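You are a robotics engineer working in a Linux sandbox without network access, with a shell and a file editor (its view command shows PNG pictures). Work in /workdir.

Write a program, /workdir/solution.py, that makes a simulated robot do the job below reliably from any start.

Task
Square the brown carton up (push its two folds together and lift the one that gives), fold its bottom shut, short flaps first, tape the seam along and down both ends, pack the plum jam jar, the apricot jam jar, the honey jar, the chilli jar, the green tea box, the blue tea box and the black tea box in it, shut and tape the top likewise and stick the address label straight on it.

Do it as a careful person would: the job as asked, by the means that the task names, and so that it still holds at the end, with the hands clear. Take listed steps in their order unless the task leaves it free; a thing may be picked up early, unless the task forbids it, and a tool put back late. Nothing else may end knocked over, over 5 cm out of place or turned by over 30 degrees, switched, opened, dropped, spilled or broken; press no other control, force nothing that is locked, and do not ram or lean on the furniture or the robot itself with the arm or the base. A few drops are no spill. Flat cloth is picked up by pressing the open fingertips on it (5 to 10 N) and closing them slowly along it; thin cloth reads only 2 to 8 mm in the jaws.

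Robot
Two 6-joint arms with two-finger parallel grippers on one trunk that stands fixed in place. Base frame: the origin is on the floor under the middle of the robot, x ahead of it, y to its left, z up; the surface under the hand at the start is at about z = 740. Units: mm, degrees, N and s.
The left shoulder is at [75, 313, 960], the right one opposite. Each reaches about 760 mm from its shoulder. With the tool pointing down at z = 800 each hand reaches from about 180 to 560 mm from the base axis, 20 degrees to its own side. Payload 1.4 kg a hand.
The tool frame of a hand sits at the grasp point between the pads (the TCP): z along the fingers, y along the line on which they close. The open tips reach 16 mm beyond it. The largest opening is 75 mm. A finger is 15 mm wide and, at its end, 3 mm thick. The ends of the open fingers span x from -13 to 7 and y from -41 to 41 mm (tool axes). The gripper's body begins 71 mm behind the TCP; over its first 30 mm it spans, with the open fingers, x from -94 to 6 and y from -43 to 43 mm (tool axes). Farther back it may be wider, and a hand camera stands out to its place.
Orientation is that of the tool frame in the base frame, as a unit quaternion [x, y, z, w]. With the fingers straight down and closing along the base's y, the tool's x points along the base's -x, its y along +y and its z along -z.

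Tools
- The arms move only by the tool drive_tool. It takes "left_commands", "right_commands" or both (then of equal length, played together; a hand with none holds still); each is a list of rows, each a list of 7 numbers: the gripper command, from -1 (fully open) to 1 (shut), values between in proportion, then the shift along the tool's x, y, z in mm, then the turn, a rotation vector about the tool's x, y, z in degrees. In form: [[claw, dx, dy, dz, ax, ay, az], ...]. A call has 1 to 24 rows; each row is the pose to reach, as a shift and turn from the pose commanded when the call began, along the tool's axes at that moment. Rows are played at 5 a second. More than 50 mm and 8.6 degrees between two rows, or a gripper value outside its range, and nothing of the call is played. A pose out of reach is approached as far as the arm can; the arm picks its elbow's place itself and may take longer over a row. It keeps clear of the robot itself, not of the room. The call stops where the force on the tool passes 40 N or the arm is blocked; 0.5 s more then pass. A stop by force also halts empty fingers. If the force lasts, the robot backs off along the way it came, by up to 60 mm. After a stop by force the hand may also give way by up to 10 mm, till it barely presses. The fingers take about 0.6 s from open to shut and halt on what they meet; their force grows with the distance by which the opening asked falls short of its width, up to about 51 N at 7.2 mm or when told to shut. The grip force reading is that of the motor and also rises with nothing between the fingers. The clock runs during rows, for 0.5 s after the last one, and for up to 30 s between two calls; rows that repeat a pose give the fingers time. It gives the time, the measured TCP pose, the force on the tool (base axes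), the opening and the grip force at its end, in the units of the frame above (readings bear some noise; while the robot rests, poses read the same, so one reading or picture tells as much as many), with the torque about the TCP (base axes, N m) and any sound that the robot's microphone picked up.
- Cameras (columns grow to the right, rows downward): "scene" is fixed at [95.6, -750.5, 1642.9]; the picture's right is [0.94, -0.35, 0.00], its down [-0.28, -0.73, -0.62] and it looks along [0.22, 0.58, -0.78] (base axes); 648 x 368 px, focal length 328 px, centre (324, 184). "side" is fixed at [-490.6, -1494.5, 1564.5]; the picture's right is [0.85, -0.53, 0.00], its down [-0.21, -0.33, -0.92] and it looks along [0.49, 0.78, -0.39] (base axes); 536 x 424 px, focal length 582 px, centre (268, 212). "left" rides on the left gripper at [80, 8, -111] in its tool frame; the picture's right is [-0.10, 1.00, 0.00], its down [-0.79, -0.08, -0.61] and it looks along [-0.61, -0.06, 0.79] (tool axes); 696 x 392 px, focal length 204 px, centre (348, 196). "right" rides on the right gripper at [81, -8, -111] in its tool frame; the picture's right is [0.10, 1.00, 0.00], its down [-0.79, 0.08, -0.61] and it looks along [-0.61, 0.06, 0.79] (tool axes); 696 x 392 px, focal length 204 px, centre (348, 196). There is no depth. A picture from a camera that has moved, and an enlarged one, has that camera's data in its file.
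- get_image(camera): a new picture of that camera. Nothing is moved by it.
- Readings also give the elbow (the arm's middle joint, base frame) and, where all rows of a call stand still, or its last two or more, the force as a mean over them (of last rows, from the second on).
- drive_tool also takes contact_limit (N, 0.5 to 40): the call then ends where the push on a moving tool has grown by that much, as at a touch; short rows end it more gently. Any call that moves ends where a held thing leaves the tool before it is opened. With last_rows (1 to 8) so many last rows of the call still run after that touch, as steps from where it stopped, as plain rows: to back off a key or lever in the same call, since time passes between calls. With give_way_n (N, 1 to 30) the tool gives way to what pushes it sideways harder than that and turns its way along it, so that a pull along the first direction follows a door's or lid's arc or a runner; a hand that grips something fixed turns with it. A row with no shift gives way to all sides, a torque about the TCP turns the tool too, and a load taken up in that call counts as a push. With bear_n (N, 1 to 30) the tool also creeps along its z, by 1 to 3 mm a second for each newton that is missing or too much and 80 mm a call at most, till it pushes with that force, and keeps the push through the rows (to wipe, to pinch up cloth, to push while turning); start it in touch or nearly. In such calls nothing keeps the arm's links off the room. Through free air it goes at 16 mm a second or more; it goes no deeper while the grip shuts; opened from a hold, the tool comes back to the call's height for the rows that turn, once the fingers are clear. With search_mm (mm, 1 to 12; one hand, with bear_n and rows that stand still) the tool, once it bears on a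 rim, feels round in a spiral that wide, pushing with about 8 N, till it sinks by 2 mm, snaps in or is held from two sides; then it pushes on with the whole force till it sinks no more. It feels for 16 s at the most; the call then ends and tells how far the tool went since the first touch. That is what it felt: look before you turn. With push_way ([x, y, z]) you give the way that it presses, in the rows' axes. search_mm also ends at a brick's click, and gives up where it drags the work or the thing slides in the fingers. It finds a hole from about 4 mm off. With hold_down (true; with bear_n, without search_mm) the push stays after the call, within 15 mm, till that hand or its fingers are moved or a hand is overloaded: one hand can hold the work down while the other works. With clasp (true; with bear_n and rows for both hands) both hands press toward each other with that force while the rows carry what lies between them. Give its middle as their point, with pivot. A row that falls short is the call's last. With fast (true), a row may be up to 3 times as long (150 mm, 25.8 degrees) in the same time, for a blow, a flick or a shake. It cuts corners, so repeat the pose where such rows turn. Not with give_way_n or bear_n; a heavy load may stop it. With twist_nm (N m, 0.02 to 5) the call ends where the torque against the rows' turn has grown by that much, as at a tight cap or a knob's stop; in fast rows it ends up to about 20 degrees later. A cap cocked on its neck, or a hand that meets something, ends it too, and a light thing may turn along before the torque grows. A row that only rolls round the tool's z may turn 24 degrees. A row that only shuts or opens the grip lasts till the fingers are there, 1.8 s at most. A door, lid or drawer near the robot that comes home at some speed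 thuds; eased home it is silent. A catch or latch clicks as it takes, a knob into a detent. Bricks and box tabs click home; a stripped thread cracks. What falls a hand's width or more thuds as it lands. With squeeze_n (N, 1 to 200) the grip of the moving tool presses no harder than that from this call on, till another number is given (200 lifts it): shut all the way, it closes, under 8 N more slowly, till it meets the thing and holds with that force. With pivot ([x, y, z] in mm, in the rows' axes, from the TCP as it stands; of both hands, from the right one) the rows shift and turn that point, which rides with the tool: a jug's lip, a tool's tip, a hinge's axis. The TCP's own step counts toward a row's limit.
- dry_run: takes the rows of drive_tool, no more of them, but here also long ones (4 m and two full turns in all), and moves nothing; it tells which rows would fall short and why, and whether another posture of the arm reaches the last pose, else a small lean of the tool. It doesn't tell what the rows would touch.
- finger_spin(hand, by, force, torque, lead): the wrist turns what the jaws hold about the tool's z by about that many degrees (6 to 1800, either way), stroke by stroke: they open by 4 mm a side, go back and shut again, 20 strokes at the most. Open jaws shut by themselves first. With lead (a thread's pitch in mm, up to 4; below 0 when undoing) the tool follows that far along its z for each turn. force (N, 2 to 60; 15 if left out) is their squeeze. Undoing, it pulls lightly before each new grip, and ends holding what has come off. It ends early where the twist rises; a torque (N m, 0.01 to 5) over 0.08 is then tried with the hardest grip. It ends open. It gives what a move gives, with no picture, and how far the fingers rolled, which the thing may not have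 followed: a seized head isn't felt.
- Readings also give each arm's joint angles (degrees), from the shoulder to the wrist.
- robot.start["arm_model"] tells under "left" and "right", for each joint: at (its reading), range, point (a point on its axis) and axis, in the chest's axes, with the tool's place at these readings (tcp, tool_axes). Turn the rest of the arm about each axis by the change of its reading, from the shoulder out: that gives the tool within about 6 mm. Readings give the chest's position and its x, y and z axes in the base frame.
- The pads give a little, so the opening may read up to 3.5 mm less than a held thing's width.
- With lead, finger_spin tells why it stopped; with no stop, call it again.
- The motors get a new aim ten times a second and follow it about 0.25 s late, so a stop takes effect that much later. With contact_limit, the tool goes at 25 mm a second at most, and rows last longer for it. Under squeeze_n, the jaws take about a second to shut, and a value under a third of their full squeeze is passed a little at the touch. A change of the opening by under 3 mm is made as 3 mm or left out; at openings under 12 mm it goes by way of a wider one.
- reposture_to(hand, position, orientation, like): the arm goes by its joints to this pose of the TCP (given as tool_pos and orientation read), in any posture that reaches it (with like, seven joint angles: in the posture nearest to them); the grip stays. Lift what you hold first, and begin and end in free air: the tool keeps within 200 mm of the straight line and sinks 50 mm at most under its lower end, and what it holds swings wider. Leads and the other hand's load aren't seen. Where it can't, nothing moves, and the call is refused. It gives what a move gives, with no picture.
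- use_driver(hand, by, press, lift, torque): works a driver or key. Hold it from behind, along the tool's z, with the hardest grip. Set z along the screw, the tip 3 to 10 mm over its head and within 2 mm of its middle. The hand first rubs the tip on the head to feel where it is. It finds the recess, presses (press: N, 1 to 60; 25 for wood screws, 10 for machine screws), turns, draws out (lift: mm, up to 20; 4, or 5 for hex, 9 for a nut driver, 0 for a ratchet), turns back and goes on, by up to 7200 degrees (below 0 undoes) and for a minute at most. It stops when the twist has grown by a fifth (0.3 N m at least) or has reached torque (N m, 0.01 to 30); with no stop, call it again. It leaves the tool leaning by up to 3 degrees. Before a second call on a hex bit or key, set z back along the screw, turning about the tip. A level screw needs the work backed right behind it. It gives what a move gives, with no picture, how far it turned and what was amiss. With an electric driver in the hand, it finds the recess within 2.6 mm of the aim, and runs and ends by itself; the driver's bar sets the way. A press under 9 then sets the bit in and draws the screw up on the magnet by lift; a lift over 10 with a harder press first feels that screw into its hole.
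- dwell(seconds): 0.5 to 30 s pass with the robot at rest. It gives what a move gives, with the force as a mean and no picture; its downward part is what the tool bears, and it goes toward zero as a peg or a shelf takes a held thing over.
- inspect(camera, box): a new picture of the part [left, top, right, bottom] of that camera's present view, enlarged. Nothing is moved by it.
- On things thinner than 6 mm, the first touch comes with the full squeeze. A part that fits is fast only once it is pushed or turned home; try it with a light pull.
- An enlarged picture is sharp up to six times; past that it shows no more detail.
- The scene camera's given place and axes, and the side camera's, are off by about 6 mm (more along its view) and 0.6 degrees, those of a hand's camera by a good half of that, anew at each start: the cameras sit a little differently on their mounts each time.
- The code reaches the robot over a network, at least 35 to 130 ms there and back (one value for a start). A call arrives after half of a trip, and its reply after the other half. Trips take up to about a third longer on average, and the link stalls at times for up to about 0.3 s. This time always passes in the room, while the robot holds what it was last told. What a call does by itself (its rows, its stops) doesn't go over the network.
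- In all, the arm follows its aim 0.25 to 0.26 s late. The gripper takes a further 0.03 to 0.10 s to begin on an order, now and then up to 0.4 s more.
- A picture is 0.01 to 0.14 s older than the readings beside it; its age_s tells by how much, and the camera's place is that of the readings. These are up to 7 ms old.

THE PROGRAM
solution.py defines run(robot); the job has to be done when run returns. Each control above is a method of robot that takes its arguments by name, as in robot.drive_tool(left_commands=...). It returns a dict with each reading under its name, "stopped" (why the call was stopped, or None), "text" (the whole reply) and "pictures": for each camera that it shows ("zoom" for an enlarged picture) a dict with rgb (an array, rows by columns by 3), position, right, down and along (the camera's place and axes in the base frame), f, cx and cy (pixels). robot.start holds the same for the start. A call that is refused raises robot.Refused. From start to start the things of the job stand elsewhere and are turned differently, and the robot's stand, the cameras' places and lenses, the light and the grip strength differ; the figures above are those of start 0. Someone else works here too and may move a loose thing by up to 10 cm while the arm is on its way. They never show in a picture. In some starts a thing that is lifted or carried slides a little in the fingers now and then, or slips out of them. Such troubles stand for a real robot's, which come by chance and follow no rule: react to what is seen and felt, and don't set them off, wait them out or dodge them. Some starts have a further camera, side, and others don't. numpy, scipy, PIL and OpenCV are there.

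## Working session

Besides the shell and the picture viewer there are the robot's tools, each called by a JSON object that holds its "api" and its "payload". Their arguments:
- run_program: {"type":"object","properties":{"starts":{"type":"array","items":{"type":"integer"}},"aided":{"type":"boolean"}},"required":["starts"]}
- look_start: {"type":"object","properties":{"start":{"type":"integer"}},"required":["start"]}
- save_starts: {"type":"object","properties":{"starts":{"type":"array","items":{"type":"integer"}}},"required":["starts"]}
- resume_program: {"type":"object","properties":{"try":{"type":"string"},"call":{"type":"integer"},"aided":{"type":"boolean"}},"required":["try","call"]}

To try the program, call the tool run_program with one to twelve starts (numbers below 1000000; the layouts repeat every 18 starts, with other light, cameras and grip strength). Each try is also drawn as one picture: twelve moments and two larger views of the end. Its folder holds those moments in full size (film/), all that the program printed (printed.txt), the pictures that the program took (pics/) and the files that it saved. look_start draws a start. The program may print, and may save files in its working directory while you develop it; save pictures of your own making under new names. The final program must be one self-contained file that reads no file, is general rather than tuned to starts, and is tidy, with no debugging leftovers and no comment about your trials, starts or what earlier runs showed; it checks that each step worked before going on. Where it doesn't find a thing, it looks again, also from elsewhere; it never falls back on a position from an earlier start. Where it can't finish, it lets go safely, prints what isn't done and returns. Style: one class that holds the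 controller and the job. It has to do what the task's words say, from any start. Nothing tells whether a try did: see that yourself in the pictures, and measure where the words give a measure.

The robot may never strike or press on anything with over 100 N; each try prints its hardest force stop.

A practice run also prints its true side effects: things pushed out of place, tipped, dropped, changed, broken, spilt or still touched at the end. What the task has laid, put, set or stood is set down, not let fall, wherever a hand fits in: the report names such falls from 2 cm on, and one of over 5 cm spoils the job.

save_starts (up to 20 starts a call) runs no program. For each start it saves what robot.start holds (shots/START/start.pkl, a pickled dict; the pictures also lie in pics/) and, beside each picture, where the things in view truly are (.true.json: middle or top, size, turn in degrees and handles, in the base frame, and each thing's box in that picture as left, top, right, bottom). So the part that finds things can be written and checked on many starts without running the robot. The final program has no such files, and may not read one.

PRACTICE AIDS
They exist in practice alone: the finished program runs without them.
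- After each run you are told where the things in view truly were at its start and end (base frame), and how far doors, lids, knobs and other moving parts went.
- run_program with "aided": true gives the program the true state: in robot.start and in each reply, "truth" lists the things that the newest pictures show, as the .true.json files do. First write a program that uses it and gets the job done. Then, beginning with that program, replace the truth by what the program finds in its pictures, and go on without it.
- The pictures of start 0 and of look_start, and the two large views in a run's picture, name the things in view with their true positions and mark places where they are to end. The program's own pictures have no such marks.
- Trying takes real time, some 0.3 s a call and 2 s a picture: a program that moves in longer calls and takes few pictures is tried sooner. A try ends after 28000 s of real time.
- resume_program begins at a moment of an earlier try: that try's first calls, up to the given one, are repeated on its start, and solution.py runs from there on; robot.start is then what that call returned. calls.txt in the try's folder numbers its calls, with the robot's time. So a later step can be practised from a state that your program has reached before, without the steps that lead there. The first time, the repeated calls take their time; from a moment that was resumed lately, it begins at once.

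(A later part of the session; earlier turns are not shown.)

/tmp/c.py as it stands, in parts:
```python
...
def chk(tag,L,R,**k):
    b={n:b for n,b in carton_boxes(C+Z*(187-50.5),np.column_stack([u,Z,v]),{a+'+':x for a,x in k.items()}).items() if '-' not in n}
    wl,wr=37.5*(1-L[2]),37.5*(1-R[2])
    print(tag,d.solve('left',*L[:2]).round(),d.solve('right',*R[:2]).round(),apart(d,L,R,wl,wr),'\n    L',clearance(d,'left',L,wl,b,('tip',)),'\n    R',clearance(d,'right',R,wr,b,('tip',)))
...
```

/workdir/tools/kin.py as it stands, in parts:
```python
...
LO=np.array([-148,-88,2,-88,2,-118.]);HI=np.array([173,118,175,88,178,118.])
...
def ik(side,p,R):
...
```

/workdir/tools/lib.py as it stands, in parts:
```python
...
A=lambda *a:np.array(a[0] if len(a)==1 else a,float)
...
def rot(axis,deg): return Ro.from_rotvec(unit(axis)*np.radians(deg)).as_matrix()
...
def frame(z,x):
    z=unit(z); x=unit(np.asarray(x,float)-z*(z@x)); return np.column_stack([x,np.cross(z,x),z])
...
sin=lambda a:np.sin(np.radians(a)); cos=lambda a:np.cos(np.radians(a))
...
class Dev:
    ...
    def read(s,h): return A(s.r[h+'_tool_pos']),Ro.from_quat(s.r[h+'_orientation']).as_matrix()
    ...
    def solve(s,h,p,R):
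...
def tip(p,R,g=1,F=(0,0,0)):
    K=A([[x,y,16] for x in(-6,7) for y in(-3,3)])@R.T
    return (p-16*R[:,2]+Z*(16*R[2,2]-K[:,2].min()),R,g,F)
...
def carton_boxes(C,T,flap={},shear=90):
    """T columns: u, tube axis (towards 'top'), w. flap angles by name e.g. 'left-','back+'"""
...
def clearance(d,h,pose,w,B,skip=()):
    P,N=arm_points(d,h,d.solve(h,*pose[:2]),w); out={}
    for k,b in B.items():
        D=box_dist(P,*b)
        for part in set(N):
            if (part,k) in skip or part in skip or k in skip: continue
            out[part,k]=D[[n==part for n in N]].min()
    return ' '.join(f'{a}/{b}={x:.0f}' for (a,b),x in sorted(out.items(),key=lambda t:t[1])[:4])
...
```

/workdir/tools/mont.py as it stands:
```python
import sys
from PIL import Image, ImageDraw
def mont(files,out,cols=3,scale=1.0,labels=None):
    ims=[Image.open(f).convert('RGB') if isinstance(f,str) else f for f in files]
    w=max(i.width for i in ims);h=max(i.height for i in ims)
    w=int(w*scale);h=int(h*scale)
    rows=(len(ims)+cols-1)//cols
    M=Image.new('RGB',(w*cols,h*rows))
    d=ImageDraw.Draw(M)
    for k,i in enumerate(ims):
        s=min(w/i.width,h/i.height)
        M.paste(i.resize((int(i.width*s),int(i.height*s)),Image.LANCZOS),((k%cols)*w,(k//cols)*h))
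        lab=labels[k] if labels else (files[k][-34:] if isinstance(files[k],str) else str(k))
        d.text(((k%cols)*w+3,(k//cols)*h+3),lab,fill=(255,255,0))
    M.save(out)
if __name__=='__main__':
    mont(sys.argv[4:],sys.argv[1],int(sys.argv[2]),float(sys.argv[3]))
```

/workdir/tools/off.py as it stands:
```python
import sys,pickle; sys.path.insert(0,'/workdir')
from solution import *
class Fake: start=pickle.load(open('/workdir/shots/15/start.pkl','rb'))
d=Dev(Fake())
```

```bash
cd /workdir; cat tools/lib.py; cat tools/flap.py; cat tools/gun2.py; cat /tmp/m.py; cat /tmp/c.py
```

```text
import numpy as np, cv2, pickle
from scipy.spatial.transform import Rotation as Ro
from PIL import Image
np.set_printoptions(precision=1,suppress=True,linewidth=200)
A=lambda *a:np.array(a[0] if len(a)==1 else a,float)
def unit(v): v=np.asarray(v,float); return v/np.linalg.norm(v)
def rot(axis,deg): return Ro.from_rotvec(unit(axis)*np.radians(deg)).as_matrix()
X,Y,Z=np.eye(3)
def frame(z,x):
    z=unit(z); x=unit(np.asarray(x,float)-z*(z@x)); return np.column_stack([x,np.cross(z,x),z])
DOWN=frame(-Z,-X)
def rv(R): return Ro.from_matrix(R).as_rotvec(degrees=True)
sin=lambda a:np.sin(np.radians(a)); cos=lambda a:np.cos(np.radians(a))
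H=('left','right')
CAL={13:{'left':[-0.38,-0.64,0.05,-3.66,-0.95,-1.49,3.36,0.97,-5.03,-0.47,0.03,-0.03,-15.2,1.78,-0.59],'right':[-0.07,-0.15,0.15,-3.8,1.7,-2.02,3.54,-0.14,0.59,0.24,-0.03,-0.04,-15.66,8.89,3.38]},
 15:{'left':[-0.51,0.06,-0.17,3.73,-0.37,-3.85,1.39,-1.07,-3.78,-0.27,-0.42,0.08,13.87,-3.3,-3.58],'right':[-0.42,-0.61,-0.23,-0.89,-0.62,3.6,2.62,3.58,1.07,-0.19,-0.12,-0.05,-5.2,-1.42,-1.23]}}
FR=A(.34,.88,.82,.75,.8,.7); SAG=A(0,.45,.6,.5,-.5,0); DROOP=A(0,0,-.3,-.2,.5,0)
def grav(q):
    q=np.radians(q); t=q[1]+q[2]+q[3]
    a=264*np.sin(q[1]); b=-60*np.cos(q[1]+q[2])+245*np.sin(q[1]+q[2]); c=np.sin(t)*(74+60*np.sin(q[4]))
    return np.array([0,(a*3+b*1.8+c*1.2)/1000,(b*1.8+c*1.2)/1000,c*1.2/200,np.cos(t)*np.cos(q[4]),0])
STIFF=A(80,80,80,11,10.5,10)
def push(h,q,F,at):
    p,R,_=fk(h,q); out=np.zeros(6)
    if not np.any(F): return out
    for i in range(6):
        p1,R1,_=fk(h,q+np.eye(6)[i]*.01); out[i]=(p1+R1@at-p-R@at)@F/1000/np.radians(.01)
    return np.degrees(out/STIFF)
class Dev:
    def __init__(s,robot,cal=15,state=None):
        s.robot=robot; s.r=robot.start; s.n=0; s.cal={h:A(CAL[cal][h]) if cal else np.zeros(15) for h in H}
        s.cmd={h:s.read(h) for h in H}; s.way={h:np.zeros(6) for h in H}; s.trim={h:np.zeros(6) for h in H}
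        s.grip={h:(-1. if s.r[h+'_gripper_width']>70 else 1.) for h in H}
        s.aim={h:s.pose(h) for h in H}; s.F={h:np.zeros(3) for h in H}; s.at={h:A(0,0,16) for h in H}; s.mass={h:(0,np.zeros(3)) for h in H}; s.truth={}; s.cams=dict(robot.start.get('pictures') or {})
        if state: s.__dict__.update(pickle.loads(bytes.fromhex(state)))
        s.take(s.r)
    def mark(s,name):
        open(f'state_{name}.txt','w').write(f'{s.n} '+pickle.dumps({k:getattr(s,k) for k in('cmd','way','trim','grip','aim','n','F','at','mass')}|dict(truth=s.truth,cams={k:{a:b for a,b in c.items() if a!='rgb'}|dict(shape=c['rgb'].shape if 'rgb' in c else c['shape']) for k,c in s.cams.items()})).hex())
    def take(s,r):
        if 'left_tool_pos' in r: s.r=r
        for l in (r.get('text') or '').split('\n'):
            if not l.startswith(('left_','right_','chest','time','left joints','right joints')) and 'left_tool_pos' in r and l.strip() and s.n and not r.get('pictures'): print('  ##',s.n,l[:200])
        for t in r.get('truth') or []: s.truth[t['name']]=t
        return r
    def read(s,h): return A(s.r[h+'_tool_pos']),Ro.from_quat(s.r[h+'_orientation']).as_matrix()
    def q(s,h): return ik(h,*s.read(h))[0]
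    def true(s,h,q): c=s.cal[h]; p,R,_=fk(h,q+c[:6]+SAG*grav(q)); return p+c[12:],R
    def pose(s,h): return s.true(h,s.q(h))
    def solve(s,h,p,R):
        c=s.cal[h]; q,m=ik(h,p-c[12:],R); q=q-c[:6]
        q=q-SAG*grav(q)
        if m<3 or (q<LO+2).any() or (q>HI-2).any():
            from scipy.optimize import least_squares
            lo,hi=LO+2,HI-2; lo[2]=22
            def f(x): a,B=s.true(h,x); return np.r_[a-p,rv(B@R.T)*1.5]
            r=least_squares(f,np.clip(q,lo+.1,hi-.1),bounds=(lo,hi),xtol=1e-4); q=r.x
            if np.linalg.norm(r.fun)>3 and s.n!=getattr(s,'warned',-1): s.warned=s.n; print('!! out of reach',h,p,q.round(),r.fun.round())
        return q
    def show(s,tag='',hs=H):
        for h in hs:
            p,R=s.pose(h);c,C=s.aim[h]
            print(f"[{s.n}] {tag} t={s.r['time']:.0f} {h[0]} p={p} e={p-c} r={rv(R@C.T)} F={A(s.r[h+'_wrist_force'])} w={s.r[h+'_gripper_width']} q={s.q(h).round().astype(int)}",(s.r['stopped'] or '')[:60])
    def send(s,rows,**kw):
        """rows: hand -> list of (commanded joints, grip)"""
        P={h:[(*s.cmd[h],s.grip[h])]+[(*fk(h,q)[:2],g) for q,g in rows[h]] for h in rows}; out={h:[] for h in P}
        for k in range(1,len(P[next(iter(P))])):
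            n=max(1,*[int(np.ceil(max(np.linalg.norm(P[h][k][0]-P[h][k-1][0])/49,np.linalg.norm(rv(P[h][k][1].T@P[h][k-1][1]))/8.4))) for h in P])
            for h in P: out[h]+=[(*mix(P[h][k-1],P[h][k],i/n),P[h][k][2]) for i in range(1,n+1)]
        N=len(out[next(iter(P))])
        for a in range(0,N,24):
            arg={}
            for h in P:
                p0,R0=s.cmd[h]; arg[h+'_commands']=[[float(g),*map(float,R0.T@(p-p0)),*map(float,rv(R0.T@R))] for p,R,g in out[h][a:a+24]]
            s.n+=1; r=s.take(s.robot.drive_tool(**arg,**kw))
            for h in P:
                p,R,g=out[h][min(a+24,N)-1]; s.grip[h]=g; s.cmd[h]=s.read(h) if r['stopped'] else (p,R)
                if r['stopped']: s.aim[h]=s.pose(h)
            if r['stopped']: s.show('STOP'); raise RuntimeError(r['stopped'])
        return r
    def go(s,left=None,right=None,step=30,turn=6,hold=0,quiet=False,settle=0,keep=False,**kw):
        W={h:([w] if isinstance(w,tuple) else w) for h,w in (('left',left),('right',right)) if w is not None}
        T={h:[] for h in W}; cur={h:(*s.aim[h],s.grip[h],s.F[h]) for h in W}
        for k in range(len(next(iter(W.values())))):
            nxt={h:(cur[h][0] if W[h][k][0] is None else A(W[h][k][0]),cur[h][1] if W[h][k][1] is None else W[h][k][1],W[h][k][2] if len(W[h][k])>2 and W[h][k][2] is not None else cur[h][2],A(W[h][k][3]) if len(W[h][k])>3 else np.zeros(3)) for h in W}
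            n=max(1,*[int(np.ceil(max(np.linalg.norm(nxt[h][0]-cur[h][0])/step,np.linalg.norm(rv(cur[h][1].T@nxt[h][1]))/turn,np.linalg.norm(nxt[h][3]-cur[h][3])/2)-1e-6)) for h in W])
            for h in W: T[h]+=[(*mix(cur[h],nxt[h],i/n),nxt[h][2],cur[h][3]+(nxt[h][3]-cur[h][3])*i/n) for i in range(1,n+1)]
            cur=nxt
        rows={h:[] for h in W}
        for h in W:
            if not keep: s.trim[h]=np.zeros(6)
            last=s.solve(h,*s.aim[h])
            for p,R,g,F in T[h]:
                q=s.solve(h,p,R); dq=q-last; mv=abs(dq)>.08; s.way[h]=np.where(mv,np.sign(dq),s.way[h]); last=np.where(mv,q,last)
                s.F[h]=F; rows[h].append((s.ff(h,q),g))
            rows[h]+=[rows[h][-1]]*hold; s.aim[h]=cur[h][:2]
        r=s.send(rows,**kw)
        if settle and not r['stopped']: s.settle(*W,n=settle)
        if not quiet: s.show('go',list(W))
        return r
    def ff(s,h,q): return np.clip(q+s.way[h]*FR+DROOP*grav(q)+s.trim[h]+push(h,q,s.F[h],s.at[h])+push(h,q,Z*9.81*s.mass[h][0],s.mass[h][1]),np.maximum(LO+.5,[-999,-999,18,-999,-999,-999]),HI-.5)
    def settle(s,*hs,n=2,tol=2.5):
        for i in range(n):
            rows={}
            for h in hs:
                p,R=s.pose(h)
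                if np.linalg.norm(p-s.aim[h][0])<tol and np.linalg.norm(rv(R.T@s.aim[h][1]))<1: continue
                q=s.solve(h,*s.aim[h]); e=q-s.q(h); mv=abs(e)>A(.15,.25,.25,.3,.3,.5)
                s.way[h]=np.where(mv,np.sign(e),s.way[h]); s.trim[h]=s.trim[h]+e*mv*.8
                rows[h]=[(s.ff(h,q),s.grip[h])]*2
            if not rows: break
            s.send(rows)
    def pic(s,cam,box=None):
        s.n+=1
        r=s.robot.get_image(camera=cam) if box is None else s.robot.inspect(camera=cam,box=[int(b) for b in box])
        s.take(r); return r['pictures'][cam if box is None else 'zoom']
    def zoom(s,cam,P,size=400):
        c=s.cams[cam]; u=project(c,P); w=size*c['f']/((A(P)-c['position'])@c['along'])/2
        Hh,Ww=(368,648) if cam=='scene' else (424,536)
        return s.pic(cam,[max(0,u[0]-w),max(0,u[1]-w*.7),min(Ww,u[0]+w),min(Hh,u[1]+w*.7)])
    def angles(d):
        t=d.truth.get('brown carton',{})
        print('   ',' '.join(''.join(w[0] for w in n[13:].replace(' flap','').split())+f"={t['now']:.0f}" for n,t in sorted(d.truth.items()) if 'now' in t and 'carton' in n),[t.get(k) for k in('centre','yaw','tilt')])
def mix(a,b,t): return a[0]+(b[0]-a[0])*t, a[1]@Ro.from_rotvec(Ro.from_matrix(a[1].T@b[1]).as_rotvec()*t).as_matrix()
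def project(c,P):
    d=np.asarray(P,float)-c['position']; z=d@c['along']
    return np.stack([c['cx']+c['f']*(d@c['right'])/z,c['cy']+c['f']*(d@c['down'])/z],-1)
def carton_frame(d):
    t=d.truth['brown carton inside']; a=np.radians(t['yaw']+90)
    v=A(np.cos(a),np.sin(a),0); u=np.cross(Z,v); O=A(t['top'])+44.6*v; O[2]=740
    return O,u,v
def tip(p,R,g=1,F=(0,0,0)):
    K=A([[x,y,16] for x in(-6,7) for y in(-3,3)])@R.T
    return (p-16*R[:,2]+Z*(16*R[2,2]-K[:,2].min()),R,g,F)
def seg(a,b,n=None):
    a,b=A(a),A(b); n=n or int(np.linalg.norm(b-a)/7)+2
    return a+(b-a)*np.linspace(0,1,n)[:,None]
def hand_points(h,w):
    P=[];N=[]
    def add(name,p,r=0): P.append(np.c_[p,np.full(len(p),r)]); N.extend([name]*len(p))
    for s in(-1,1):
        for z in(16,10,4,-3,-10,-17,-24,-31,-38,-45,-52,-58,-65):
            x=np.interp(-z,[-16,0,20,40,55],[-6,-16,-33,-58,-92]); t=np.interp(-z,[-16,0,20,60],[3,8,14,25])
            for y in(w/2,w/2+t): add('tip' if z>0 else 'finger',seg((x,s*y,z),(7,s*y,z)))
    for z in(-71,-85):
        for a,b in(((-94,-43),(6,-43)),((6,-43),(6,43)),((6,43),(-94,43)),((-94,43),(-94,-43)),((-44,-43),(-44,43))): add('body',seg((*a,z),(*b,z)))
    add('motor',seg((-44,0,-114),(-44,0,-166)),29); y=8 if h=='left' else -8
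    add('stalk',seg((-15,0,-125),(81,y,-125)),6); add('camera',A([[81,y,-120]]),16)
    return np.vstack(P),N
def arm_points(d,h,q,w):
    P,N=hand_points(h,w); p,R=d.true(h,q); pp,RR,(sh,el,wr,W)=fk(h,q); o=p-pp
    P=np.c_[P[:,:3]@R.T+p,P[:,3]]; ax=unit(W-wr); rad=unit(A(*(W-sh)[:2],0)); out=np.cross(ax,np.cross(Z,rad))
    f=unit(wr-el); bend=el+60*unit(rot(np.cross(Z,rad),-76.2)@f)+30*f
    for name,a,b,r in(('j5',W+out*50,W+out*70,38),('wrist',wr,W,30),('forearm',bend,wr,36),('elbow',el,bend,42),('upper',sh,el,35)):
        S=seg(a,b,8)+o; P=np.vstack([P,np.c_[S,np.full(8,r)]]); N=N+[name]*8
    return P,N
def box_dist(P,c,R,half):
    e=abs((P[:,:3]-c)@R)-half
    return np.linalg.norm(np.maximum(e,0),axis=1)+np.minimum(e.max(1),0)-P[:,3]
def carton_boxes(C,T,flap={},shear=90):
    """T columns: u, tube axis (towards 'top'), w. flap angles by name e.g. 'left-','back+'"""
    B={}; u,v,w=T.T
    for name,n,off,e,half,hh in(('left',u,118.3,w,85,47),('right',-u,118.3,w,85,47),('back',w,85,u,120,50.5),('front',-w,85,u,120,50.5)):
        B[name]=(C+n*off,np.column_stack([e,v,n]),A(half,hh,1.75))
        for s,k in((1,'+'),(-1,'-')):
            a=flap.get(name+k,0); f=s*v*cos(a)-n*sin(a)
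            B[name+k]=(C+n*off+s*v*hh+f*43,np.column_stack([e,f,np.cross(e,f)]),A(half-3.5,43,1.75))
    return B
def clearance(d,h,pose,w,B,skip=()):
    P,N=arm_points(d,h,d.solve(h,*pose[:2]),w); out={}
    for k,b in B.items():
        D=box_dist(P,*b)
        for part in set(N):
            if (part,k) in skip or part in skip or k in skip: continue
            out[part,k]=D[[n==part for n in N]].min()
    return ' '.join(f'{a}/{b}={x:.0f}' for (a,b),x in sorted(out.items(),key=lambda t:t[1])[:4])
TABLE={'table':(A(500,0,640),np.eye(3),A(400,900,100))}
def apart(d,L,R,wl=0,wr=0):
    P,N=arm_points(d,'left',d.solve('left',*L[:2]),wl); Q,M=arm_points(d,'right',d.solve('right',*R[:2]),wr)
    D=np.linalg.norm(P[:,None,:3]-Q[None,:,:3],axis=2)-P[:,None,3]-Q[None,:,3]; i,j=np.unravel_index(D.argmin(),D.shape)
    return f'{N[i]}|{M[j]}={D.min():.0f}'
def dwell(d,t): d.n+=1; d.take(d.robot.dwell(seconds=t))
def standing(d):
    t=d.truth['brown carton inside']; a=np.radians(t['yaw']+90); v=A(np.cos(a),np.sin(a),0); u=np.cross(Z,v)
    k=d.truth['brown carton right wall']['now']
    return A(*t['top'][:2],740)-85*cos(k)*u,u,v
def on_flap(Hh,n,a,r,R,F=0,off=0,w=0):
    """fingertips on the outside of the flap hinged at Hh with outward normal n"""
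    f=Z*cos(a)-n*sin(a); m=n*cos(a)+Z*sin(a)
    K=A([[x,y,16] for x in(-6,7) for y in(-3-w/2,3+w/2)])@R.T
    return Hh+f*r+m*(1.75+off)-R[:,2]*16+m*((R[:,2]*16)@m-(K@m).min()),R,1-w/37.5,-m*F
def flap_poses(C,u,top):
    v=np.cross(u,Z); P=lambda a,b,c:C+a*u+b*v+(top+c)*Z
    RS=lambda l:frame(-Z*cos(l)+u*sin(l),u); RH=frame(-Z*cos(40)-u*sin(40),u)
    f=dict(P=P)
    f['sl']=lambda a,F=0,off=0:on_flap(P(118.3,0,-3.5),u,a,60,RH,F,off,70)
    f['sr']=lambda a,F=0,off=0:on_flap(P(-118.3,0,-3.5),-u,a,60,RS(np.interp(a,[30,100],[28,12])),F,off,70)
    f['wedge']=lambda z,F=0,g=-1,s=0:tip(P(s,28,-1.7+z),rot(u,-25)@frame(-Z,-v),g,-F*Z)
    def pinch(a,g,back=0,F=0):
        T=rot(u,-a); R=T@frame(-Z*cos(60)-u*sin(60),u)
        return P(0,-85,0)+T@(100*u+66*Z)-R[:,2]*back,R,g,-F*Z
    f['pinch']=pinch
    def far(a,F=0,off=0):
        k=np.interp(a,[25,90],[38,12])
        return on_flap(P(-35,85,0),v,a,64,rot(v,12)@rot(u,-k)@frame(-Z,-v),F,off+max(0,22*np.tan(np.radians(k-a))))
    f['far']=far
    def near(a,F=0,off=0):
        p,R,g,F=on_flap(P(60,-85,0),-v,a,55,RH,F,off)
        return p+v*30,R,1-57/37.5,F
    f['near']=near
    f['hold']=lambda z,w,F=0,s=60:tip(P(s,0,1.7+z),RH,1-w/37.5,-F*Z)
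    return f
def up(w,dz,du=0): return (w[0]+Z*dz+du,w[1],w[2])
def flaps(d,top,look):
    C,u,v=standing(d); f=flap_poses(C,u,top); now=lambda n:d.truth[f'brown carton {n} {"bottom" if top>150 else "top"} flap']['now']
    d.go(left=[up(f['sl'](-15,0,25),70),f['sl'](-15,0,15)],right=[up(f['sr'](-15,0,15),70),f['sr'](-15,0,10)],hold=1,quiet=True)
    for S in(np.linspace(0,48,5),np.linspace(60,112,5)):
        d.go(left=[f['sl'](a,min(a/10,4.5)) for a in S],right=[f['sr'](a,min(a/10,4.5)) for a in S],step=15,hold=1); look('short')
        assert now('left')>25
    dwell(d,18)
    S=(100,85,70,55); d.go(left=[f['sl'](a,0,6) for a in S]+[up(f['sl'](55,0,6),75,u*40)],right=[f['sr'](a,0,6) for a in S]+[up(f['sr'](55,0,6),40)],quiet=True); look('rest'); d.mark('short')
def longs(d,top,look):
    C,u,v=standing(d); f=flap_poses(C,u,top); now=lambda n:d.truth[f'brown carton {n} {"bottom" if top>150 else "top"} flap']['now']
    plus=lambda w,F:(*w[:3],w[3]+F)
    d.go(right=f['wedge'](60),left=f['pinch'](0,-.6,70),settle=1,quiet=True)
    d.go(left=f['pinch'](0,-.6),step=15,quiet=True); d.go(left=f['pinch'](0,1),hold=3,quiet=True); look('pinched'); d.pic('right')
    d.go(right=[f['wedge'](35),f['wedge'](-12,6)],step=8,hold=1); look('wedge'); d.pic('right')
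    d.go(left=[f['pinch'](a,1,0,3) for a in(0,15,30,45)],step=10,turn=4,hold=1); look('near'); assert now('front')>25
    d.go(right=[f['wedge'](-5,0,.3),f['wedge'](-5,0,1),f['wedge'](40,0,1),up(f['far'](0,0,15),50)],quiet=True); look('right off'); d.mark('near')
    d.go(right=f['far'](0,0,8),step=15,quiet=True)
    for S in((0,6,12,20,30,45),(60,75,90)):
        d.go(right=[f['far'](a,min(a/2,5.5)) for a in S],left=[plus(f['pinch'](40,1,0,3),v*min(a/3,3)*cos(a)) for a in S],step=15,hold=1); look('far')
    assert now('back')>70
    d.go(left=[f['pinch'](35,1),f['pinch'](25,.4),f['pinch'](25,.4),f['pinch'](25,.4,60)],right=[f['far'](90,9)]*4,step=15,quiet=True); look('let go')
    d.go(left=[up(f['near'](15,0,8),40,u*40),f['near'](15,0,8)],quiet=True)
    d.go(left=[f['near'](a,F) for a,F in((25,2),(40,5),(55,6),(70,6),(85,7))]+[f['hold'](0,57,12)],step=12,hold=1); look('both')
    d.go(right=[f['far'](90,0,10),up(f['far'](90),90,-u*60)],quiet=True); look('held'); d.mark('folded')
ROLLER=A(231,-34,0); STD=(A(44,0,-7),rot(Y,-20)@DOWN); FLIP=(A(46,0,-7),frame(A(sin(8),0,-cos(8)),X))
def hand_on(G,RG,g): return G+RG@g[0],RG@g[1]
def gun_now(d,g=FLIP):
    p,R=d.pose('right'); RG=R@g[1].T
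    return p-RG@g[0],RG
def take_gun(d,G,RG,g):
    p,R=hand_on(G,RG,g)
    d.go(right=[(p-R[:,2]*130,R,-1),(p-R[:,2]*45,R,-.3),(p,R)],settle=1,step=20,quiet=True); d.go(right=(None,None,1),hold=4,quiet=True)
    d.mass['right']=(.45,g[1].T@(A(105,15,0)-g[0])); d.at['right']=g[1].T@(ROLLER-g[0])
    d.go(right=(p+Z*50,R),step=15)
def put_gun(d,G,RG,g):
    p,R=hand_on(G,RG,g)
    d.go(right=[(p+Z*50,R),(p+Z*8,R)],step=15,settle=1,quiet=True); d.go(right=(p-Z*2,R),step=5,quiet=True)
    d.mass['right']=(0,np.zeros(3)); d.at['right']=A(0,0,16)
    d.go(right=(p,R),hold=1,quiet=True); d.go(right=(p,R,-.3),hold=2,quiet=True); d.go(right=(p-R[:,2]*130,R),quiet=True)
def gun_pose(p,t,e,F=(0,0,0),g=FLIP):
    """roller centre p, travel t, handle elevation e"""
    RG=frame(np.cross(Z,t),-(t*cos(e)+Z*sin(e)))
    return (*hand_on(p-RG@ROLLER,RG,g),1,A(F))
PARK=(A(299,-473,769),rot(Z,51))
def main(robot):
    d=Dev(robot,state=STATE)
    def look(tag=''): d.zoom('side',A(430,-30,930),500); print(tag,end=''); d.angles()
    longs(d,187,look)
    C,u,v=standing(d); f=flap_poses(C,u,187); assert d.truth['brown carton front bottom flap']['now']>70
    p,R=hand_on(*PARK,FLIP); d.go(right=[(A(380,-300,1000),DOWN),(p+Z*200,R)],quiet=True)
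    take_gun(d,*PARK,FLIP); d.go(right=(p+Z*200,R),quiet=True)
    d.go(right=gun_pose(f['P'](-190,0,-30),u,92)); look('gun'); d.pic('left'); d.mark('gun')
exec(open('/workdir/tools/off.py').read())
C=A(411,-52,740);u=rot(Z,17)@Y;v=np.cross(u,Z);f=flap_poses(C,u,187);P=f['P']
def chk(tag,L,R,**k):
    b={n:b for n,b in carton_boxes(C+Z*(187-50.5),np.column_stack([u,Z,v]),{a+'+':x for a,x in k.items()}).items() if '-' not in n}
    wl,wr=37.5*(1-L[2]),37.5*(1-R[2])
    print(tag,d.solve('left',*L[:2]).round(),d.solve('right',*R[:2]).round(),apart(d,L,R,wl,wr),'\n    L',clearance(d,'left',L,wl,b,('tip',)),'\n    R',clearance(d,'right',R,wr,b,('tip',)))
chk('pre',f['pinch'](0,-.6,70),f['wedge'](60),left=71,right=71)
chk('p0',f['pinch'](0,-.6),f['wedge'](-12),left=98,right=98)
chk('p45',f['pinch'](45,.9),f['wedge'](-12),left=98,right=98,front=45)
chk('f0',f['pinch'](45,.9),f['far'](0,0,8),left=88,right=88,front=45)
chk('f45',f['pinch'](40,.9),f['far'](45),left=88,right=88,front=40,back=45)
chk('f90',f['pinch'](40,.9),f['far'](90),left=90,right=90,front=40,back=90)
chk('n15',f['near'](15,0,8),f['far'](90),left=90,right=90,front=22,back=90)
chk('hold',f['hold'](0,57),f['far'](90),left=90,right=90,front=90,back=90)
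```

```bash
cd /workdir; cat tools/sq.py tools/turn.py tools/kin.py tools/last.sh tools/mk.sh tools/off.py; ls runs/033_start15 runs/033_start15/pics runs/033_start15/film | head -60
```

```text
def square(d):
    robot=d.robot; O,u,v=carton_frame(d)
    P=lambda a,b,c:O+a*u+b*v+c*Z
    RL=rot(v,-20)@frame(-Z,-v); RR=rot(v,12)@rot(u,-25)@frame(-Z,-v)
    def look(tag,z=0):
        d.zoom('scene',P(-100,0,80),650) if z else d.pic('scene'); print(tag,end=''); d.angles()
    d.go(left=tip(P(135,-25,150),RL),right=tip(P(-300,-35,150),RR),quiet=True)
    d.go(left=tip(P(128,-25,15),RL),right=tip(P(-300,-35,20),RR),settle=1,quiet=True)
    d.go(left=tip(P(128,-25,-6),RL),right=tip(P(-300,-35,3),RR),step=5,quiet=True)
    L=lambda F:tip(P(122,-25,-6),RL,1,-F*u)
    d.go(left=L(5),right=tip(P(-292,-35,3),RR,1,5*u),step=6,quiet=True)
    def arc(a,F,R=RR):
        Q=A(-120-170*cos(a),-35,170*sin(a)+1); w=unit((120-Q[0])*u-(Q[2]-4)*Z)
        return tip(P(*Q),R,1,F*w)
    d.go(left=L(7),right=arc(7,7),step=8); 
    d.go(left=L(26),right=arc(7,26),step=8,hold=3); look('ramp')
    S=[(12,24),(18,18),(25,13),(35,9),(45,7),(60,5),(75,4),(90,4)]
    d.go(left=[L(F) for a,F in S[:3]],right=[arc(a,F) for a,F in S[:3]],step=10); look('25',1)
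    RR=rot(v,20)@rot(u,-25)@frame(-Z,-v)
    d.go(left=[L(F) for a,F in S[3:]],right=[arc(a,F,RR) for a,F in S[3:]],step=14); look('90',1)
    assert d.truth['brown carton']['tilt']<6
    R2=rot(v,-60)@frame(-Z,-v)
    d.go(left=tip(P(122,-15,15),rot(v,-30)@frame(-Z,-v)),step=8,quiet=True)
    d.go(left=[tip(P(60,-15,12),rot(v,-35)@frame(-Z,-v)),tip(P(-5,-15,8),R2)],right=[tip(P(-185,-20,160),RR),tip(P(-245,-20,160),RR)],step=10);look('lean',1)
    arc=lambda a,u0=-240,r=160:tip(P(u0-r*cos(a),-20,r*sin(a)),RR)
    d.go(right=[arc(a) for a in range(90,146,5)],step=12); look('top',1); dwell(d,30)
    d.go(right=[arc(a) for a in range(140,69,-10)],step=20,quiet=True); look('rest',1)
    d.go(left=[tip(P(40,-15,30),R2),tip(P(60,-15,230),RL)],right=[tip(P(-330,-20,200),RR)]*2,quiet=True)
    look('clear'); d.mark('sq'); return True
def tube(C,u,b): T=rot(u,b); return A(C),T@np.column_stack([u,np.cross(u,Z),Z])
def clasp(h,Q,u,pitch,gap=0,F=0,half=120,lean=42,roll=0):
    s=1 if h=='left' else -1; v=np.cross(u,Z)
    dd=v*cos(pitch)-Z*sin(pitch); z=-s*u*sin(lean)+dd*cos(lean)
    R=frame(z,-v*sin(pitch)-Z*cos(pitch))@rot(Z,roll)
    return Q+s*u*(half+gap+2)-R@A(0,0,16),R,1,-s*u*F
def turn(d,Q0,u0,Q1,u1,lift,half=120,F=6,p0=35,p1=100,look=lambda:0):
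    both=lambda *L:{h:[clasp(h,*a,half=half) for a in L] for h in H}
    d.go(**both((Q0+Z*150,u0,60,60)),quiet=True)
    d.go(**both((Q0+Z*20,u0,p0,25),(Q0,u0,p0,20)),hold=2,settle=1)
    d.go(**both((Q0,u0,p0,0),(Q0,u0,p0,0,F)),step=8,hold=2); look()
    L=[]
    for t in np.linspace(0,1,9):
        Q=Q0+(Q1-Q0)*t; Q[2]=lift(90*t)+15
        L.append((Q,unit(u0+(u1-u0)*t),p0+(p1-p0)*t,0,F))
    for k in(L[:1],L[1:3],L[3:5],L[5:7],L[7:]): d.go(**both(*k),step=15,turn=4,hold=1); look()
    d.go(**both((Q1-Z*5,u1,p1,0,F)),step=5,hold=1); look()
    d.go(**both((Q1,u1,p1,0,0),(Q1,u1,p1,25,0)),step=10,quiet=True)
    d.go(**both((Q1+Z*50,u1,70,80,0)),quiet=True)
import numpy as np
from scipy.spatial.transform import Rotation as Ro
LO=np.array([-148,-88,2,-88,2,-118.]);HI=np.array([173,118,175,88,178,118.])
def fk(side,q):
    s=1 if side=='right' else -1
    base=np.array([60,-300.*s,960])
    q=np.radians(q)
    R=Ro.from_rotvec([0,0,s*q[0]]).as_matrix()
    sh=base+R@[20,0,0]
    ry=lambda a:Ro.from_rotvec([0,a,0]).as_matrix()
    R2=R@ry(q[1]); el=sh+R2@[0,0,264]
    R3=R2@ry(q[2]); wr=el+R3@[-60,0,245]
    R4=R3@ry(q[3]); W=wr+R4@[0,0,73.9]
    R5=R4@Ro.from_rotvec([s*(q[4]-np.pi/2),0,0]).as_matrix()
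    R6=R5@Ro.from_rotvec([0,0,s*q[5]]).as_matrix()
    return W+R6@[43.9,0,166.3],R6,(sh,el,wr,W)
def ik(side,p,R):
    s=1 if side=='right' else -1
    base=np.array([60,-300.*s,960])
    W=p-R@[43.9,0,166.3]-base
    a=np.arctan2(W[1],W[0]); r=np.hypot(W[0],W[1])-20
    L=Ro.from_rotvec([0,0,-a]).as_matrix()@R
    z=L[:,2]
    b=-np.arcsin(np.clip(z[1],-1,1)); t=np.arctan2(z[0],z[2])%(2*np.pi)
    M=(Ro.from_rotvec([0,t,0])*Ro.from_rotvec([b,0,0])).as_matrix().T@L
    c=np.arctan2(M[1,0],M[0,0])
    u,v=r-73.9*np.sin(t),W[2]-73.9*np.cos(t)
    d=np.hypot(u,v); l1,l2=264,np.hypot(60,245)
    ce=(d*d-l1*l1-l2*l2)/(2*l1*l2)
    e=np.arccos(np.clip(ce,-1,1))
    q2=np.arctan2(u,v)-np.arctan2(l2*np.sin(e),l1+l2*np.cos(e))
    q3=e+np.arctan2(60,245)
    q=np.degrees([s*a,q2,q3,t-q2-q3,np.pi/2+s*b,s*c])
    m=min((q-LO).min(),(HI-q).min(),(l1+l2-d))
    return q,m
if __name__=='__main__':
    import pickle
    for i in range(0,18,3):
        s=pickle.load(open(f'shots/{i}/start.pkl','rb'))
        for h in('left','right'):
            q=np.delete(s[h+'_joint angles'],2);p,R,_=fk(h,q)
            R0=Ro.from_quat(s[h+'_orientation']).as_matrix()
            print(np.round(p-s[h+'_tool_pos'],1),np.round(Ro.from_matrix(R@R0.T).as_rotvec(degrees=True),1),np.round(ik(h,np.array(s[h+'_tool_pos']),R0)[0]-q,1))
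#!/bin/bash
# usage: last.sh [cols scale glob]
cd /workdir; R=$(ls -dt runs/*/ | head -1); echo $R; date +%T; grep -v '^ *$' $R/printed.txt | cut -c1-${W:-260} | tail -${N:-70}
F=$(ls $R/pics/*${3}*.png 2>/dev/null| grep -v /000_ | tail -${K:-16}); [ -n "$F" ] && python3 tools/mont.py view/a.png ${1:-4} ${2:-0.7} $F
#!/bin/bash
# mk.sh [run state] <<E : lib + kin + stdin -> solution.py ; with args, STATE= from runs/<run>*/state_<name>.txt
cd /workdir; cat tools/lib.py > solution.py; sed -n '/^LO=/,/^if __name__/p' tools/kin.py | grep -v __name__ >> solution.py
if [ -n "$1" ]; then f=$(ls runs/$1*/state_$2.txt); echo "STATE='$(cut -d' ' -f2 $f)'" >> solution.py; echo "resume $(dirname $f) call $(cut -d' ' -f1 $f)"; fi
cat >> solution.py
cat >> solution.py <<'X'
def run(robot):
    try: main(robot)
    except Exception:
        import traceback; print(traceback.format_exc())
    print(' '*2500)
X
import sys,pickle; sys.path.insert(0,'/workdir')
from solution import *
class Fake: start=pickle.load(open('/workdir/shots/15/start.pkl','rb'))
d=Dev(Fake())
runs/033_start15:
calls.txt
film
film.png
pics
printed.txt
solution.py
state_short.txt

runs/033_start15/film:
00_0s.png
01_11s.png
02_16s.png
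03_29s.png
04_35s.png
05_49s.png
06_80s.png
07_92s.png
08_98s.png
09_111s.png
10_134s.png
11_145s.png

runs/033_start15/pics:
063_zoom.json
063_zoom.png
067_zoom.json
067_zoom.png
069_zoom.json
069_zoom.png
073_zoom.json
073_zoom.png
078_zoom.json
078_zoom.png
080_zoom.json
080_zoom.png
```

View /workdir/start0/pics/000_scene.png

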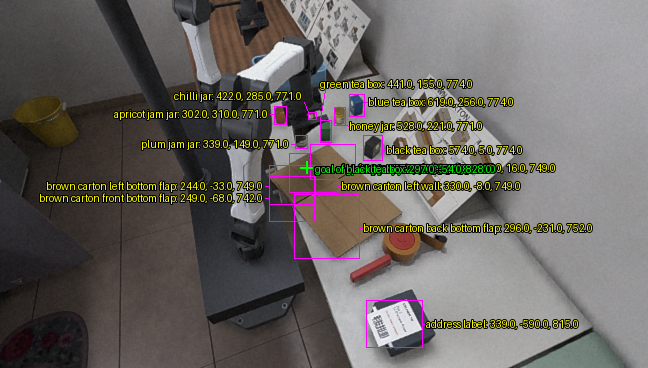

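```bash
cd /workdir; cat > /tmp/c2.py <<'E'
exec(open('/tmp/c.py').read().split("chk('pre'")[0])
for lean in(16,20,24):
  for vv in(15,22,28):
    W=tip(P(0,vv,-1.7-5),rot(u,-lean)@frame(-Z,-v),-1)
    b={n:b for n,b in carton_boxes(C+Z*(187-50.5),np.column_stack([u,Z,v]),{'left+':94,'right+':94}).items() if n in('front+','back+')}
    b2={n:b for n,b in carton_boxes(C+Z*(187-50.5),np.column_stack([u,Z,v]),{'front+':45}).items() if n in('front+',)}
    print(lean,vv,d.solve('right',*W[:2]).round(),clearance(d,'right',W,75,b,('tip',)),'|',clearance(d,'right',W,75,b2,('tip',)))
E
python3 /tmp/c2.py
```

```text
16 15 [35. 35. 68. 63. 95. 13.] finger/back+=5 camera/front+=6 body/back+=19 stalk/front+=20 | finger/front+=12 body/front+=19 motor/front+=55 stalk/front+=60
16 22 [35. 37. 65. 64. 95. 13.] finger/back+=-2 camera/front+=3 body/back+=17 stalk/front+=18 | finger/front+=18 body/front+=23 stalk/front+=58 motor/front+=60
16 28 [35. 38. 63. 65. 95. 13.] finger/back+=-2 camera/front+=2 body/back+=15 stalk/front+=17 | finger/front+=24 body/front+=28 stalk/front+=56 camera/front+=57
20 15 [36. 30. 75. 56. 97. 14.] camera/front+=7 finger/back+=12 stalk/front+=16 body/back+=26 | finger/front+=7 body/front+=14 motor/front+=51 stalk/front+=59
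20 22 [35. 32. 73. 57. 97. 13.] camera/front+=1 finger/back+=5 stalk/front+=13 body/back+=23 | finger/front+=13 body/front+=18 motor/front+=55 stalk/front+=56
20 28 [35. 33. 71. 58. 97. 13.] camera/front+=-3 finger/back+=3 stalk/front+=11 body/back+=21 | finger/front+=19 body/front+=22 stalk/front+=54 camera/front+=57
24 15 [36. 26. 82. 50. 98. 14.] camera/front+=12 stalk/front+=12 finger/back+=19 body/back+=33 | finger/front+=2 body/front+=11 motor/front+=47 stalk/front+=58
24 22 [36. 28. 80. 50. 98. 13.] camera/front+=5 stalk/front+=9 finger/back+=13 body/back+=30 | finger/front+=9 body/front+=13 motor/front+=50 stalk/front+=56
24 28 [36. 29. 78. 51. 98. 13.] camera/front+=-1 stalk/front+=6 finger/back+=9 body/back+=27 | finger/front+=14 body/front+=17 motor/front+=53 stalk/front+=53
```

```bash
cd /workdir; sed -i "s/tip(P(s,28,-1.7+z),rot(u,-25)@frame(-Z,-v),g,-F\*Z)/tip(P(s,16,-1.7+z),rot(u,-20)@frame(-Z,-v),g,-F*Z)/; s/f\['wedge'\](-12,6)/f['wedge'](-5,6.5)/" tools/flap.py; cat tools/flap.py tools/gun2.py /tmp/m.py | tools/mk.sh 033 short; grep -n "wedge" solution.py | cut -c1-200
```

```text
resume runs/033_start15 call 57
231:    f['wedge']=lambda z,F=0,g=-1,s=0:tip(P(s,16,-1.7+z),rot(u,-20)@frame(-Z,-v),g,-F*Z)
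258:    d.go(right=f['wedge'](60),left=f['pinch'](0,-.6,70),settle=1,quiet=True)
260:    d.go(right=[f['wedge'](35),f['wedge'](-5,6.5)],step=8,hold=1); look('wedge'); d.pic('right')
262:    d.go(right=[f['wedge'](-5,0,.3),f['wedge'](-5,0,1),f['wedge'](40,0,1),up(f['far'](0,0,15),50)],quiet=True); look('right off'); d.mark('near')
```

{"api": "resume_program", "payload": {"try": "runs/033_start15", "call": 57, "aided": true}}

```text
start 15: the program ran to its end; ended at 151 s after 11 calls; force stops 0; side effects: parcel right bottom is still touched; parcel front bottom is still touched; parcel left bottom is still touched; picture: runs/036_start15/film.png
truly, at the start (base frame, mm): brown carton middle [463.0, 70.0, 742.0], turned -90.0 degrees; plum jam jar middle [343.0, 237.0, 771.0], turned -158.0 degrees; brown carton inside top [418.0, 70.0, 828.0], turned -90.0 degrees; apricot jam jar middle [340.0, 377.0, 771.0], turned 73.0 degrees; honey jar middle [478.0, 342.0, 771.0], turned -95.0 degrees; chilli jar middle [429.0, 412.0, 771.0], turned 163.0 degrees; green tea box middle [541.0, 331.0, 774.0], turned 80.0 degrees; blue tea box middle [631.0, 294.0, 774.0], turned 121.0 degrees; black tea box middle [644.0, 83.0, 774.0], turned -38.0 degrees; address label middle [513.0, -455.0, 815.0], turned -90.0 degrees; brown carton back bottom flap middle [369.0, -100.0, 752.0], turned to 0.0 degrees (shut 90.0, open 0.0); brown carton front bottom flap middle [369.0, 70.0, 742.0], turned to 0.0 degrees (shut 90.0, open 0.0); brown carton right bottom flap middle [373.0, -135.0, 745.0], turned to -0.0 degrees (shut 90.0, open 0.0); brown carton left bottom flap middle [373.0, 105.0, 749.0], turned to 0.0 degrees (shut 90.0, open 0.0); brown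 carton back wall middle [463.0, -100.0, 752.0], turned to 178.0 degrees (shut 90.0, open 0.0); brown carton right wall middle [463.0, -135.0, 745.0], turned to 2.0 degrees (shut 90.0, open 0.0)
truly, at the end (base frame, mm): brown carton middle [336.0, -72.0, 877.0], turned -72.0 degrees; plum jam jar middle [343.0, 237.0, 771.0], turned -158.0 degrees; brown carton inside top [418.0, -46.0, 922.0], turned -72.0 degrees; apricot jam jar middle [340.0, 377.0, 771.0], turned 73.0 degrees; honey jar middle [478.0, 342.0, 771.0], turned -95.0 degrees; chilli jar middle [429.0, 412.0, 771.0], turned 163.0 degrees; green tea box middle [541.0, 331.0, 774.0], turned 80.0 degrees; blue tea box middle [631.0, 294.0, 774.0], turned 121.0 degrees; black tea box middle [644.0, 83.0, 774.0], turned -38.0 degrees; address label middle [513.0, -455.0, 815.0], turned -90.0 degrees; brown carton right bottom flap middle [442.0, -121.0, 915.0], turned to 101.2 degrees (shut 90.0, open 0.0); brown carton left bottom flap middle [394.0, 31.0, 933.0], turned to 76.8 degrees (shut 90.0, open 0.0); brown carton front bottom flap middle [306.0, -81.0, 958.0], turned to -44.8 degrees (shut 90.0, open 0.0); brown carton back bottom flap middle [501.0, -17.0, 971.0], turned to -1.3 degrees (shut 90.0, open 0.0); brown carton back wall middle [501.0, -17.0, 877.0], turned to 89.3 degrees (shut 90.0, open 0.0); brown carton right wall middle [455.0, -161.0, 877.0], turned to 90.7 degrees (shut 90.0, open 0.0)
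truly, parts that move: brown carton back bottom flap turns from 90 (shut) to 0 (open) degrees: 0 at the start, -1.4 to 0 on the way, -1.3 at the end; brown carton front bottom flap turns from 90 (shut) to 0 (open) degrees: 0 at the start, -44.8 to 0.1 on the way, -44.8 at the end; brown carton right bottom flap turns from 90 (shut) to 0 (open) degrees: -0 at the start, -0 to 101.2 on the way, 101.2 at the end; brown carton left bottom flap turns from 90 (shut) to 0 (open) degrees: 0 at the start, 0 to 95.3 on the way, 76.8 at the end; brown carton back wall turns from 90 (shut) to 0 (open) degrees: 178 at the start, 89.3 to 178 on the way, 89.3 at the end; brown carton right wall turns from 90 (shut) to 0 (open) degrees: 2 at the start, 2 to 90.7 on the way, 90.7 at the end; brown carton left wall turns from 90 (shut) to 0 (open) degrees: 87.7 at the start, 87.7 to 90.7 on the way, 90.7 at the end; brown carton right top flap turns from 90 (shut) to 0 (open) degrees: 0 at the start, 0 to 0 on the way, 0 at the end
```

```bash
cd /workdir; tools/last.sh 3 0.7
```

```text
runs/036_start15/
11:00:36
!! out of reach right [ 431.9 -133.8 1020.3] [10. 30. 65. 86. 68. 83.] [-0.  0. -1.  1. -3. -2.]
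pinched    bb=-1 bt=2 bw=92 fb=0 ft=-0 lb=73 lt=1 lw=88 rb=70 rt=0 rw=88 [[331.0, -74.0, 876.0], -73.0, 90]
[64] go t=147 r p=[420.8 -53.7 929.5] e=[-2.3 -4.5 -8.2] r=[-2.1  0.6  0.4] F=[2.4 0.7 4.2] w=74.9 q=[36 32 75 57 98 13] 
wedge    bb=-1 bt=2 bw=92 fb=0 ft=-0 lb=95 lt=1 lw=88 rb=98 rt=0 rw=88 [[331.0, -75.0, 876.0], -73.0, 90]
[67] go t=151 l p=[260.2   6.1 973.6] e=[ 2.4  1.3 -0.1] r=[-0.5  0.3  1.2] F=[-0.8  1.6  5.2] w=2.7 q=[ 72 -23 153 -23 111 -37] 
near    bb=-1 bt=1 bw=89 fb=-45 ft=-3 lb=77 lt=1 lw=91 rb=101 rt=0 rw=91 [[336.0, -72.0, 877.0], -72.0, 90]
Traceback (most recent call last):
  File "solution.py", line 300, in run
    try: main(robot)
         ~~~~^^^^^^^
  File "solution.py", line 294, in main
    longs(d,187,look)
    ~~~~~^^^^^^^^^^^^
  File "solution.py", line 261, in longs
    d.go(left=[f['pinch'](a,1,0,3) for a in(0,15,30,45)],step=10,turn=4,hold=1); look('near'); assert now('front')>25
                                                                                                      ^^^^^^^^^^^^^^^
AssertionError
```

View /workdir/view/a.png

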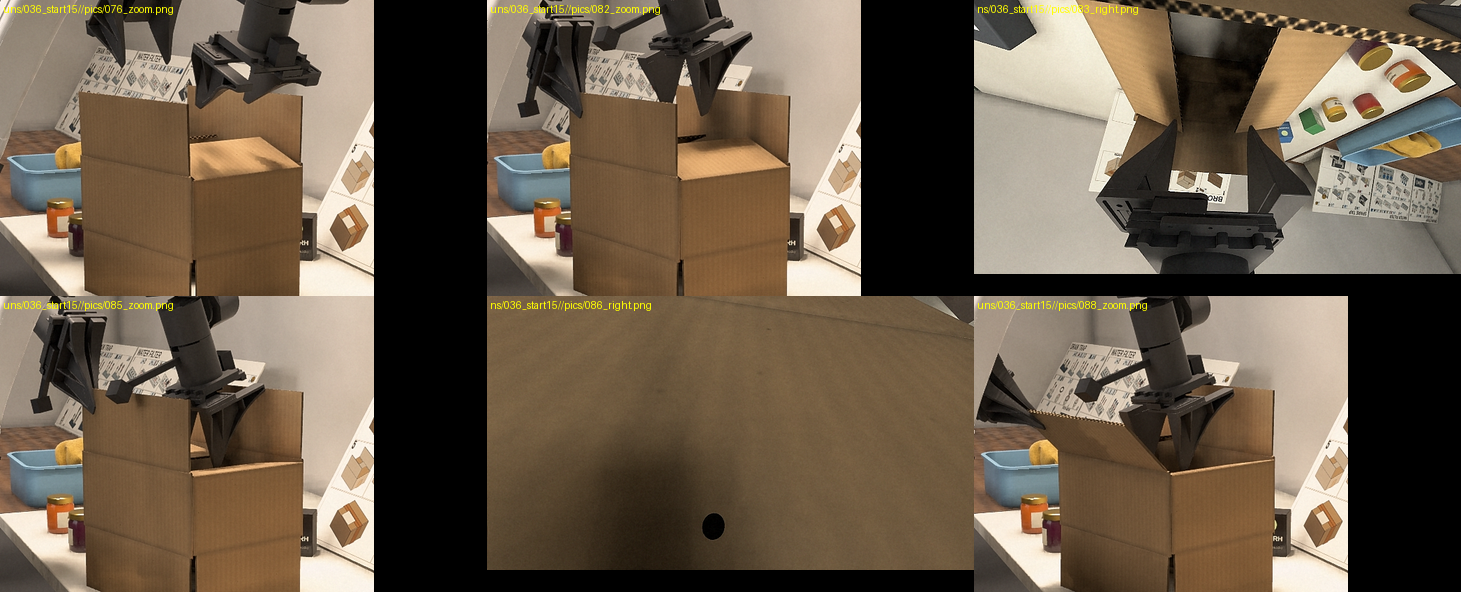

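```bash
cd /workdir
cat > /tmp/s3.py <<'E'
exec(open('/workdir/tools/off.py').read())
def margin(h,p,R):
    q,m=ik(h,p,R); lo=LO.copy(); lo[2]=25
    return min(m,(q-lo).min()),q
for top in(187,101):
 for Cx,Cy,yaw in((411,-52,17),(440,-60,10),(440,-30,0),(400,0,0)):
  C=A(Cx,Cy,740+top);u=rot(Z,yaw)@Y;v=np.cross(u,Z)
  for h,s in(('left',1),('right',-1)):
    for side,nm in((-1,'near'),(1,'far')):
      res=[]
      for phi in(0,15,30,45,60,75,90):
        for heel in(1,-1):
          uu=100 if phi>40 else 60
          best=-5
          for a in range(0,81,5):
            T=rot(u,-side*a); R=T@frame(-Z*cos(phi)-s*u*sin(phi),heel*(s*u*cos(phi)-Z*sin(phi)))
            m,q=margin(h,C+side*85*v+T@(s*uu*u+66*Z),R)
            if m<5: break
            best=a
          if best>=35: res.append(f'{phi}{"+-"[heel<0]}:{best}')
      print(top,Cx,Cy,yaw,h,nm,*res)
E
python3 /tmp/s3.py
```

```text
187 411 -52 17 left near 30+:40 45+:65 60+:75 75+:80 90+:70
187 411 -52 17 left far 30+:80 45+:80 60+:80 75+:75 90+:65
187 411 -52 17 right near
187 411 -52 17 right far
187 440 -60 10 left near 45+:45 60+:70 75+:80 90+:80
187 440 -60 10 left far 45+:80 60+:80 75+:80 90+:80
187 440 -60 10 right near
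187 440 -60 10 right far
187 440 -30 0 left near 60+:35 75+:60 90+:80
187 440 -30 0 left far 45-:80 60+:80 60-:80 75+:80 90+:80
187 440 -30 0 right near 75-:35
187 440 -30 0 right far 30-:80 45-:80 60+:80 60-:80 75+:80 75-:80
187 400 0 0 left near 60+:35 60-:40 75+:50
187 400 0 0 left far 30-:80 45+:80 45-:80 60+:80 60-:80 75+:80 75-:80
187 400 0 0 right near 60+:35 60-:40 75+:50
187 400 0 0 right far 30-:80 45+:80 45-:80 60+:80 60-:80 75+:80 75-:80
101 411 -52 17 left near 30+:55 45+:70 60+:75 75+:75
101 411 -52 17 left far 15+:80 30+:80 45+:70 60+:60 75+:55
101 411 -52 17 right near
101 411 -52 17 right far 30-:75
101 440 -60 10 left near 30+:35 45+:55 60+:75 75+:80
101 440 -60 10 left far 30+:80 45+:70 60+:65 75+:60 90+:40
101 440 -60 10 right near
101 440 -60 10 right far 30-:75
101 440 -30 0 left near 45+:35 45-:40 60+:45 75+:60
101 440 -30 0 left far 30-:75 45+:70 45-:75 60+:70 60-:75 75+:70 90+:55
101 440 -30 0 right near 45-:35 60+:35 60-:45 75+:40 75-:50
101 440 -30 0 right far 15-:75 30+:75 30-:70 45+:70 45-:75 60+:70 60-:80 75+:75 75-:80
101 400 0 0 left near 45+:40 45-:45 60+:45 60-:55 75+:60
101 400 0 0 left far 15+:75 15-:70 30+:70 30-:70 45+:65 45-:70 60+:65 60-:70 75+:65 75-:75
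101 400 0 0 right near 45+:40 45-:45 60+:45 60-:55 75+:60
101 400 0 0 right far 15+:75 15-:70 30+:70 30-:70 45+:65 45-:70 60+:65 60-:70 75+:65 75-:75
```

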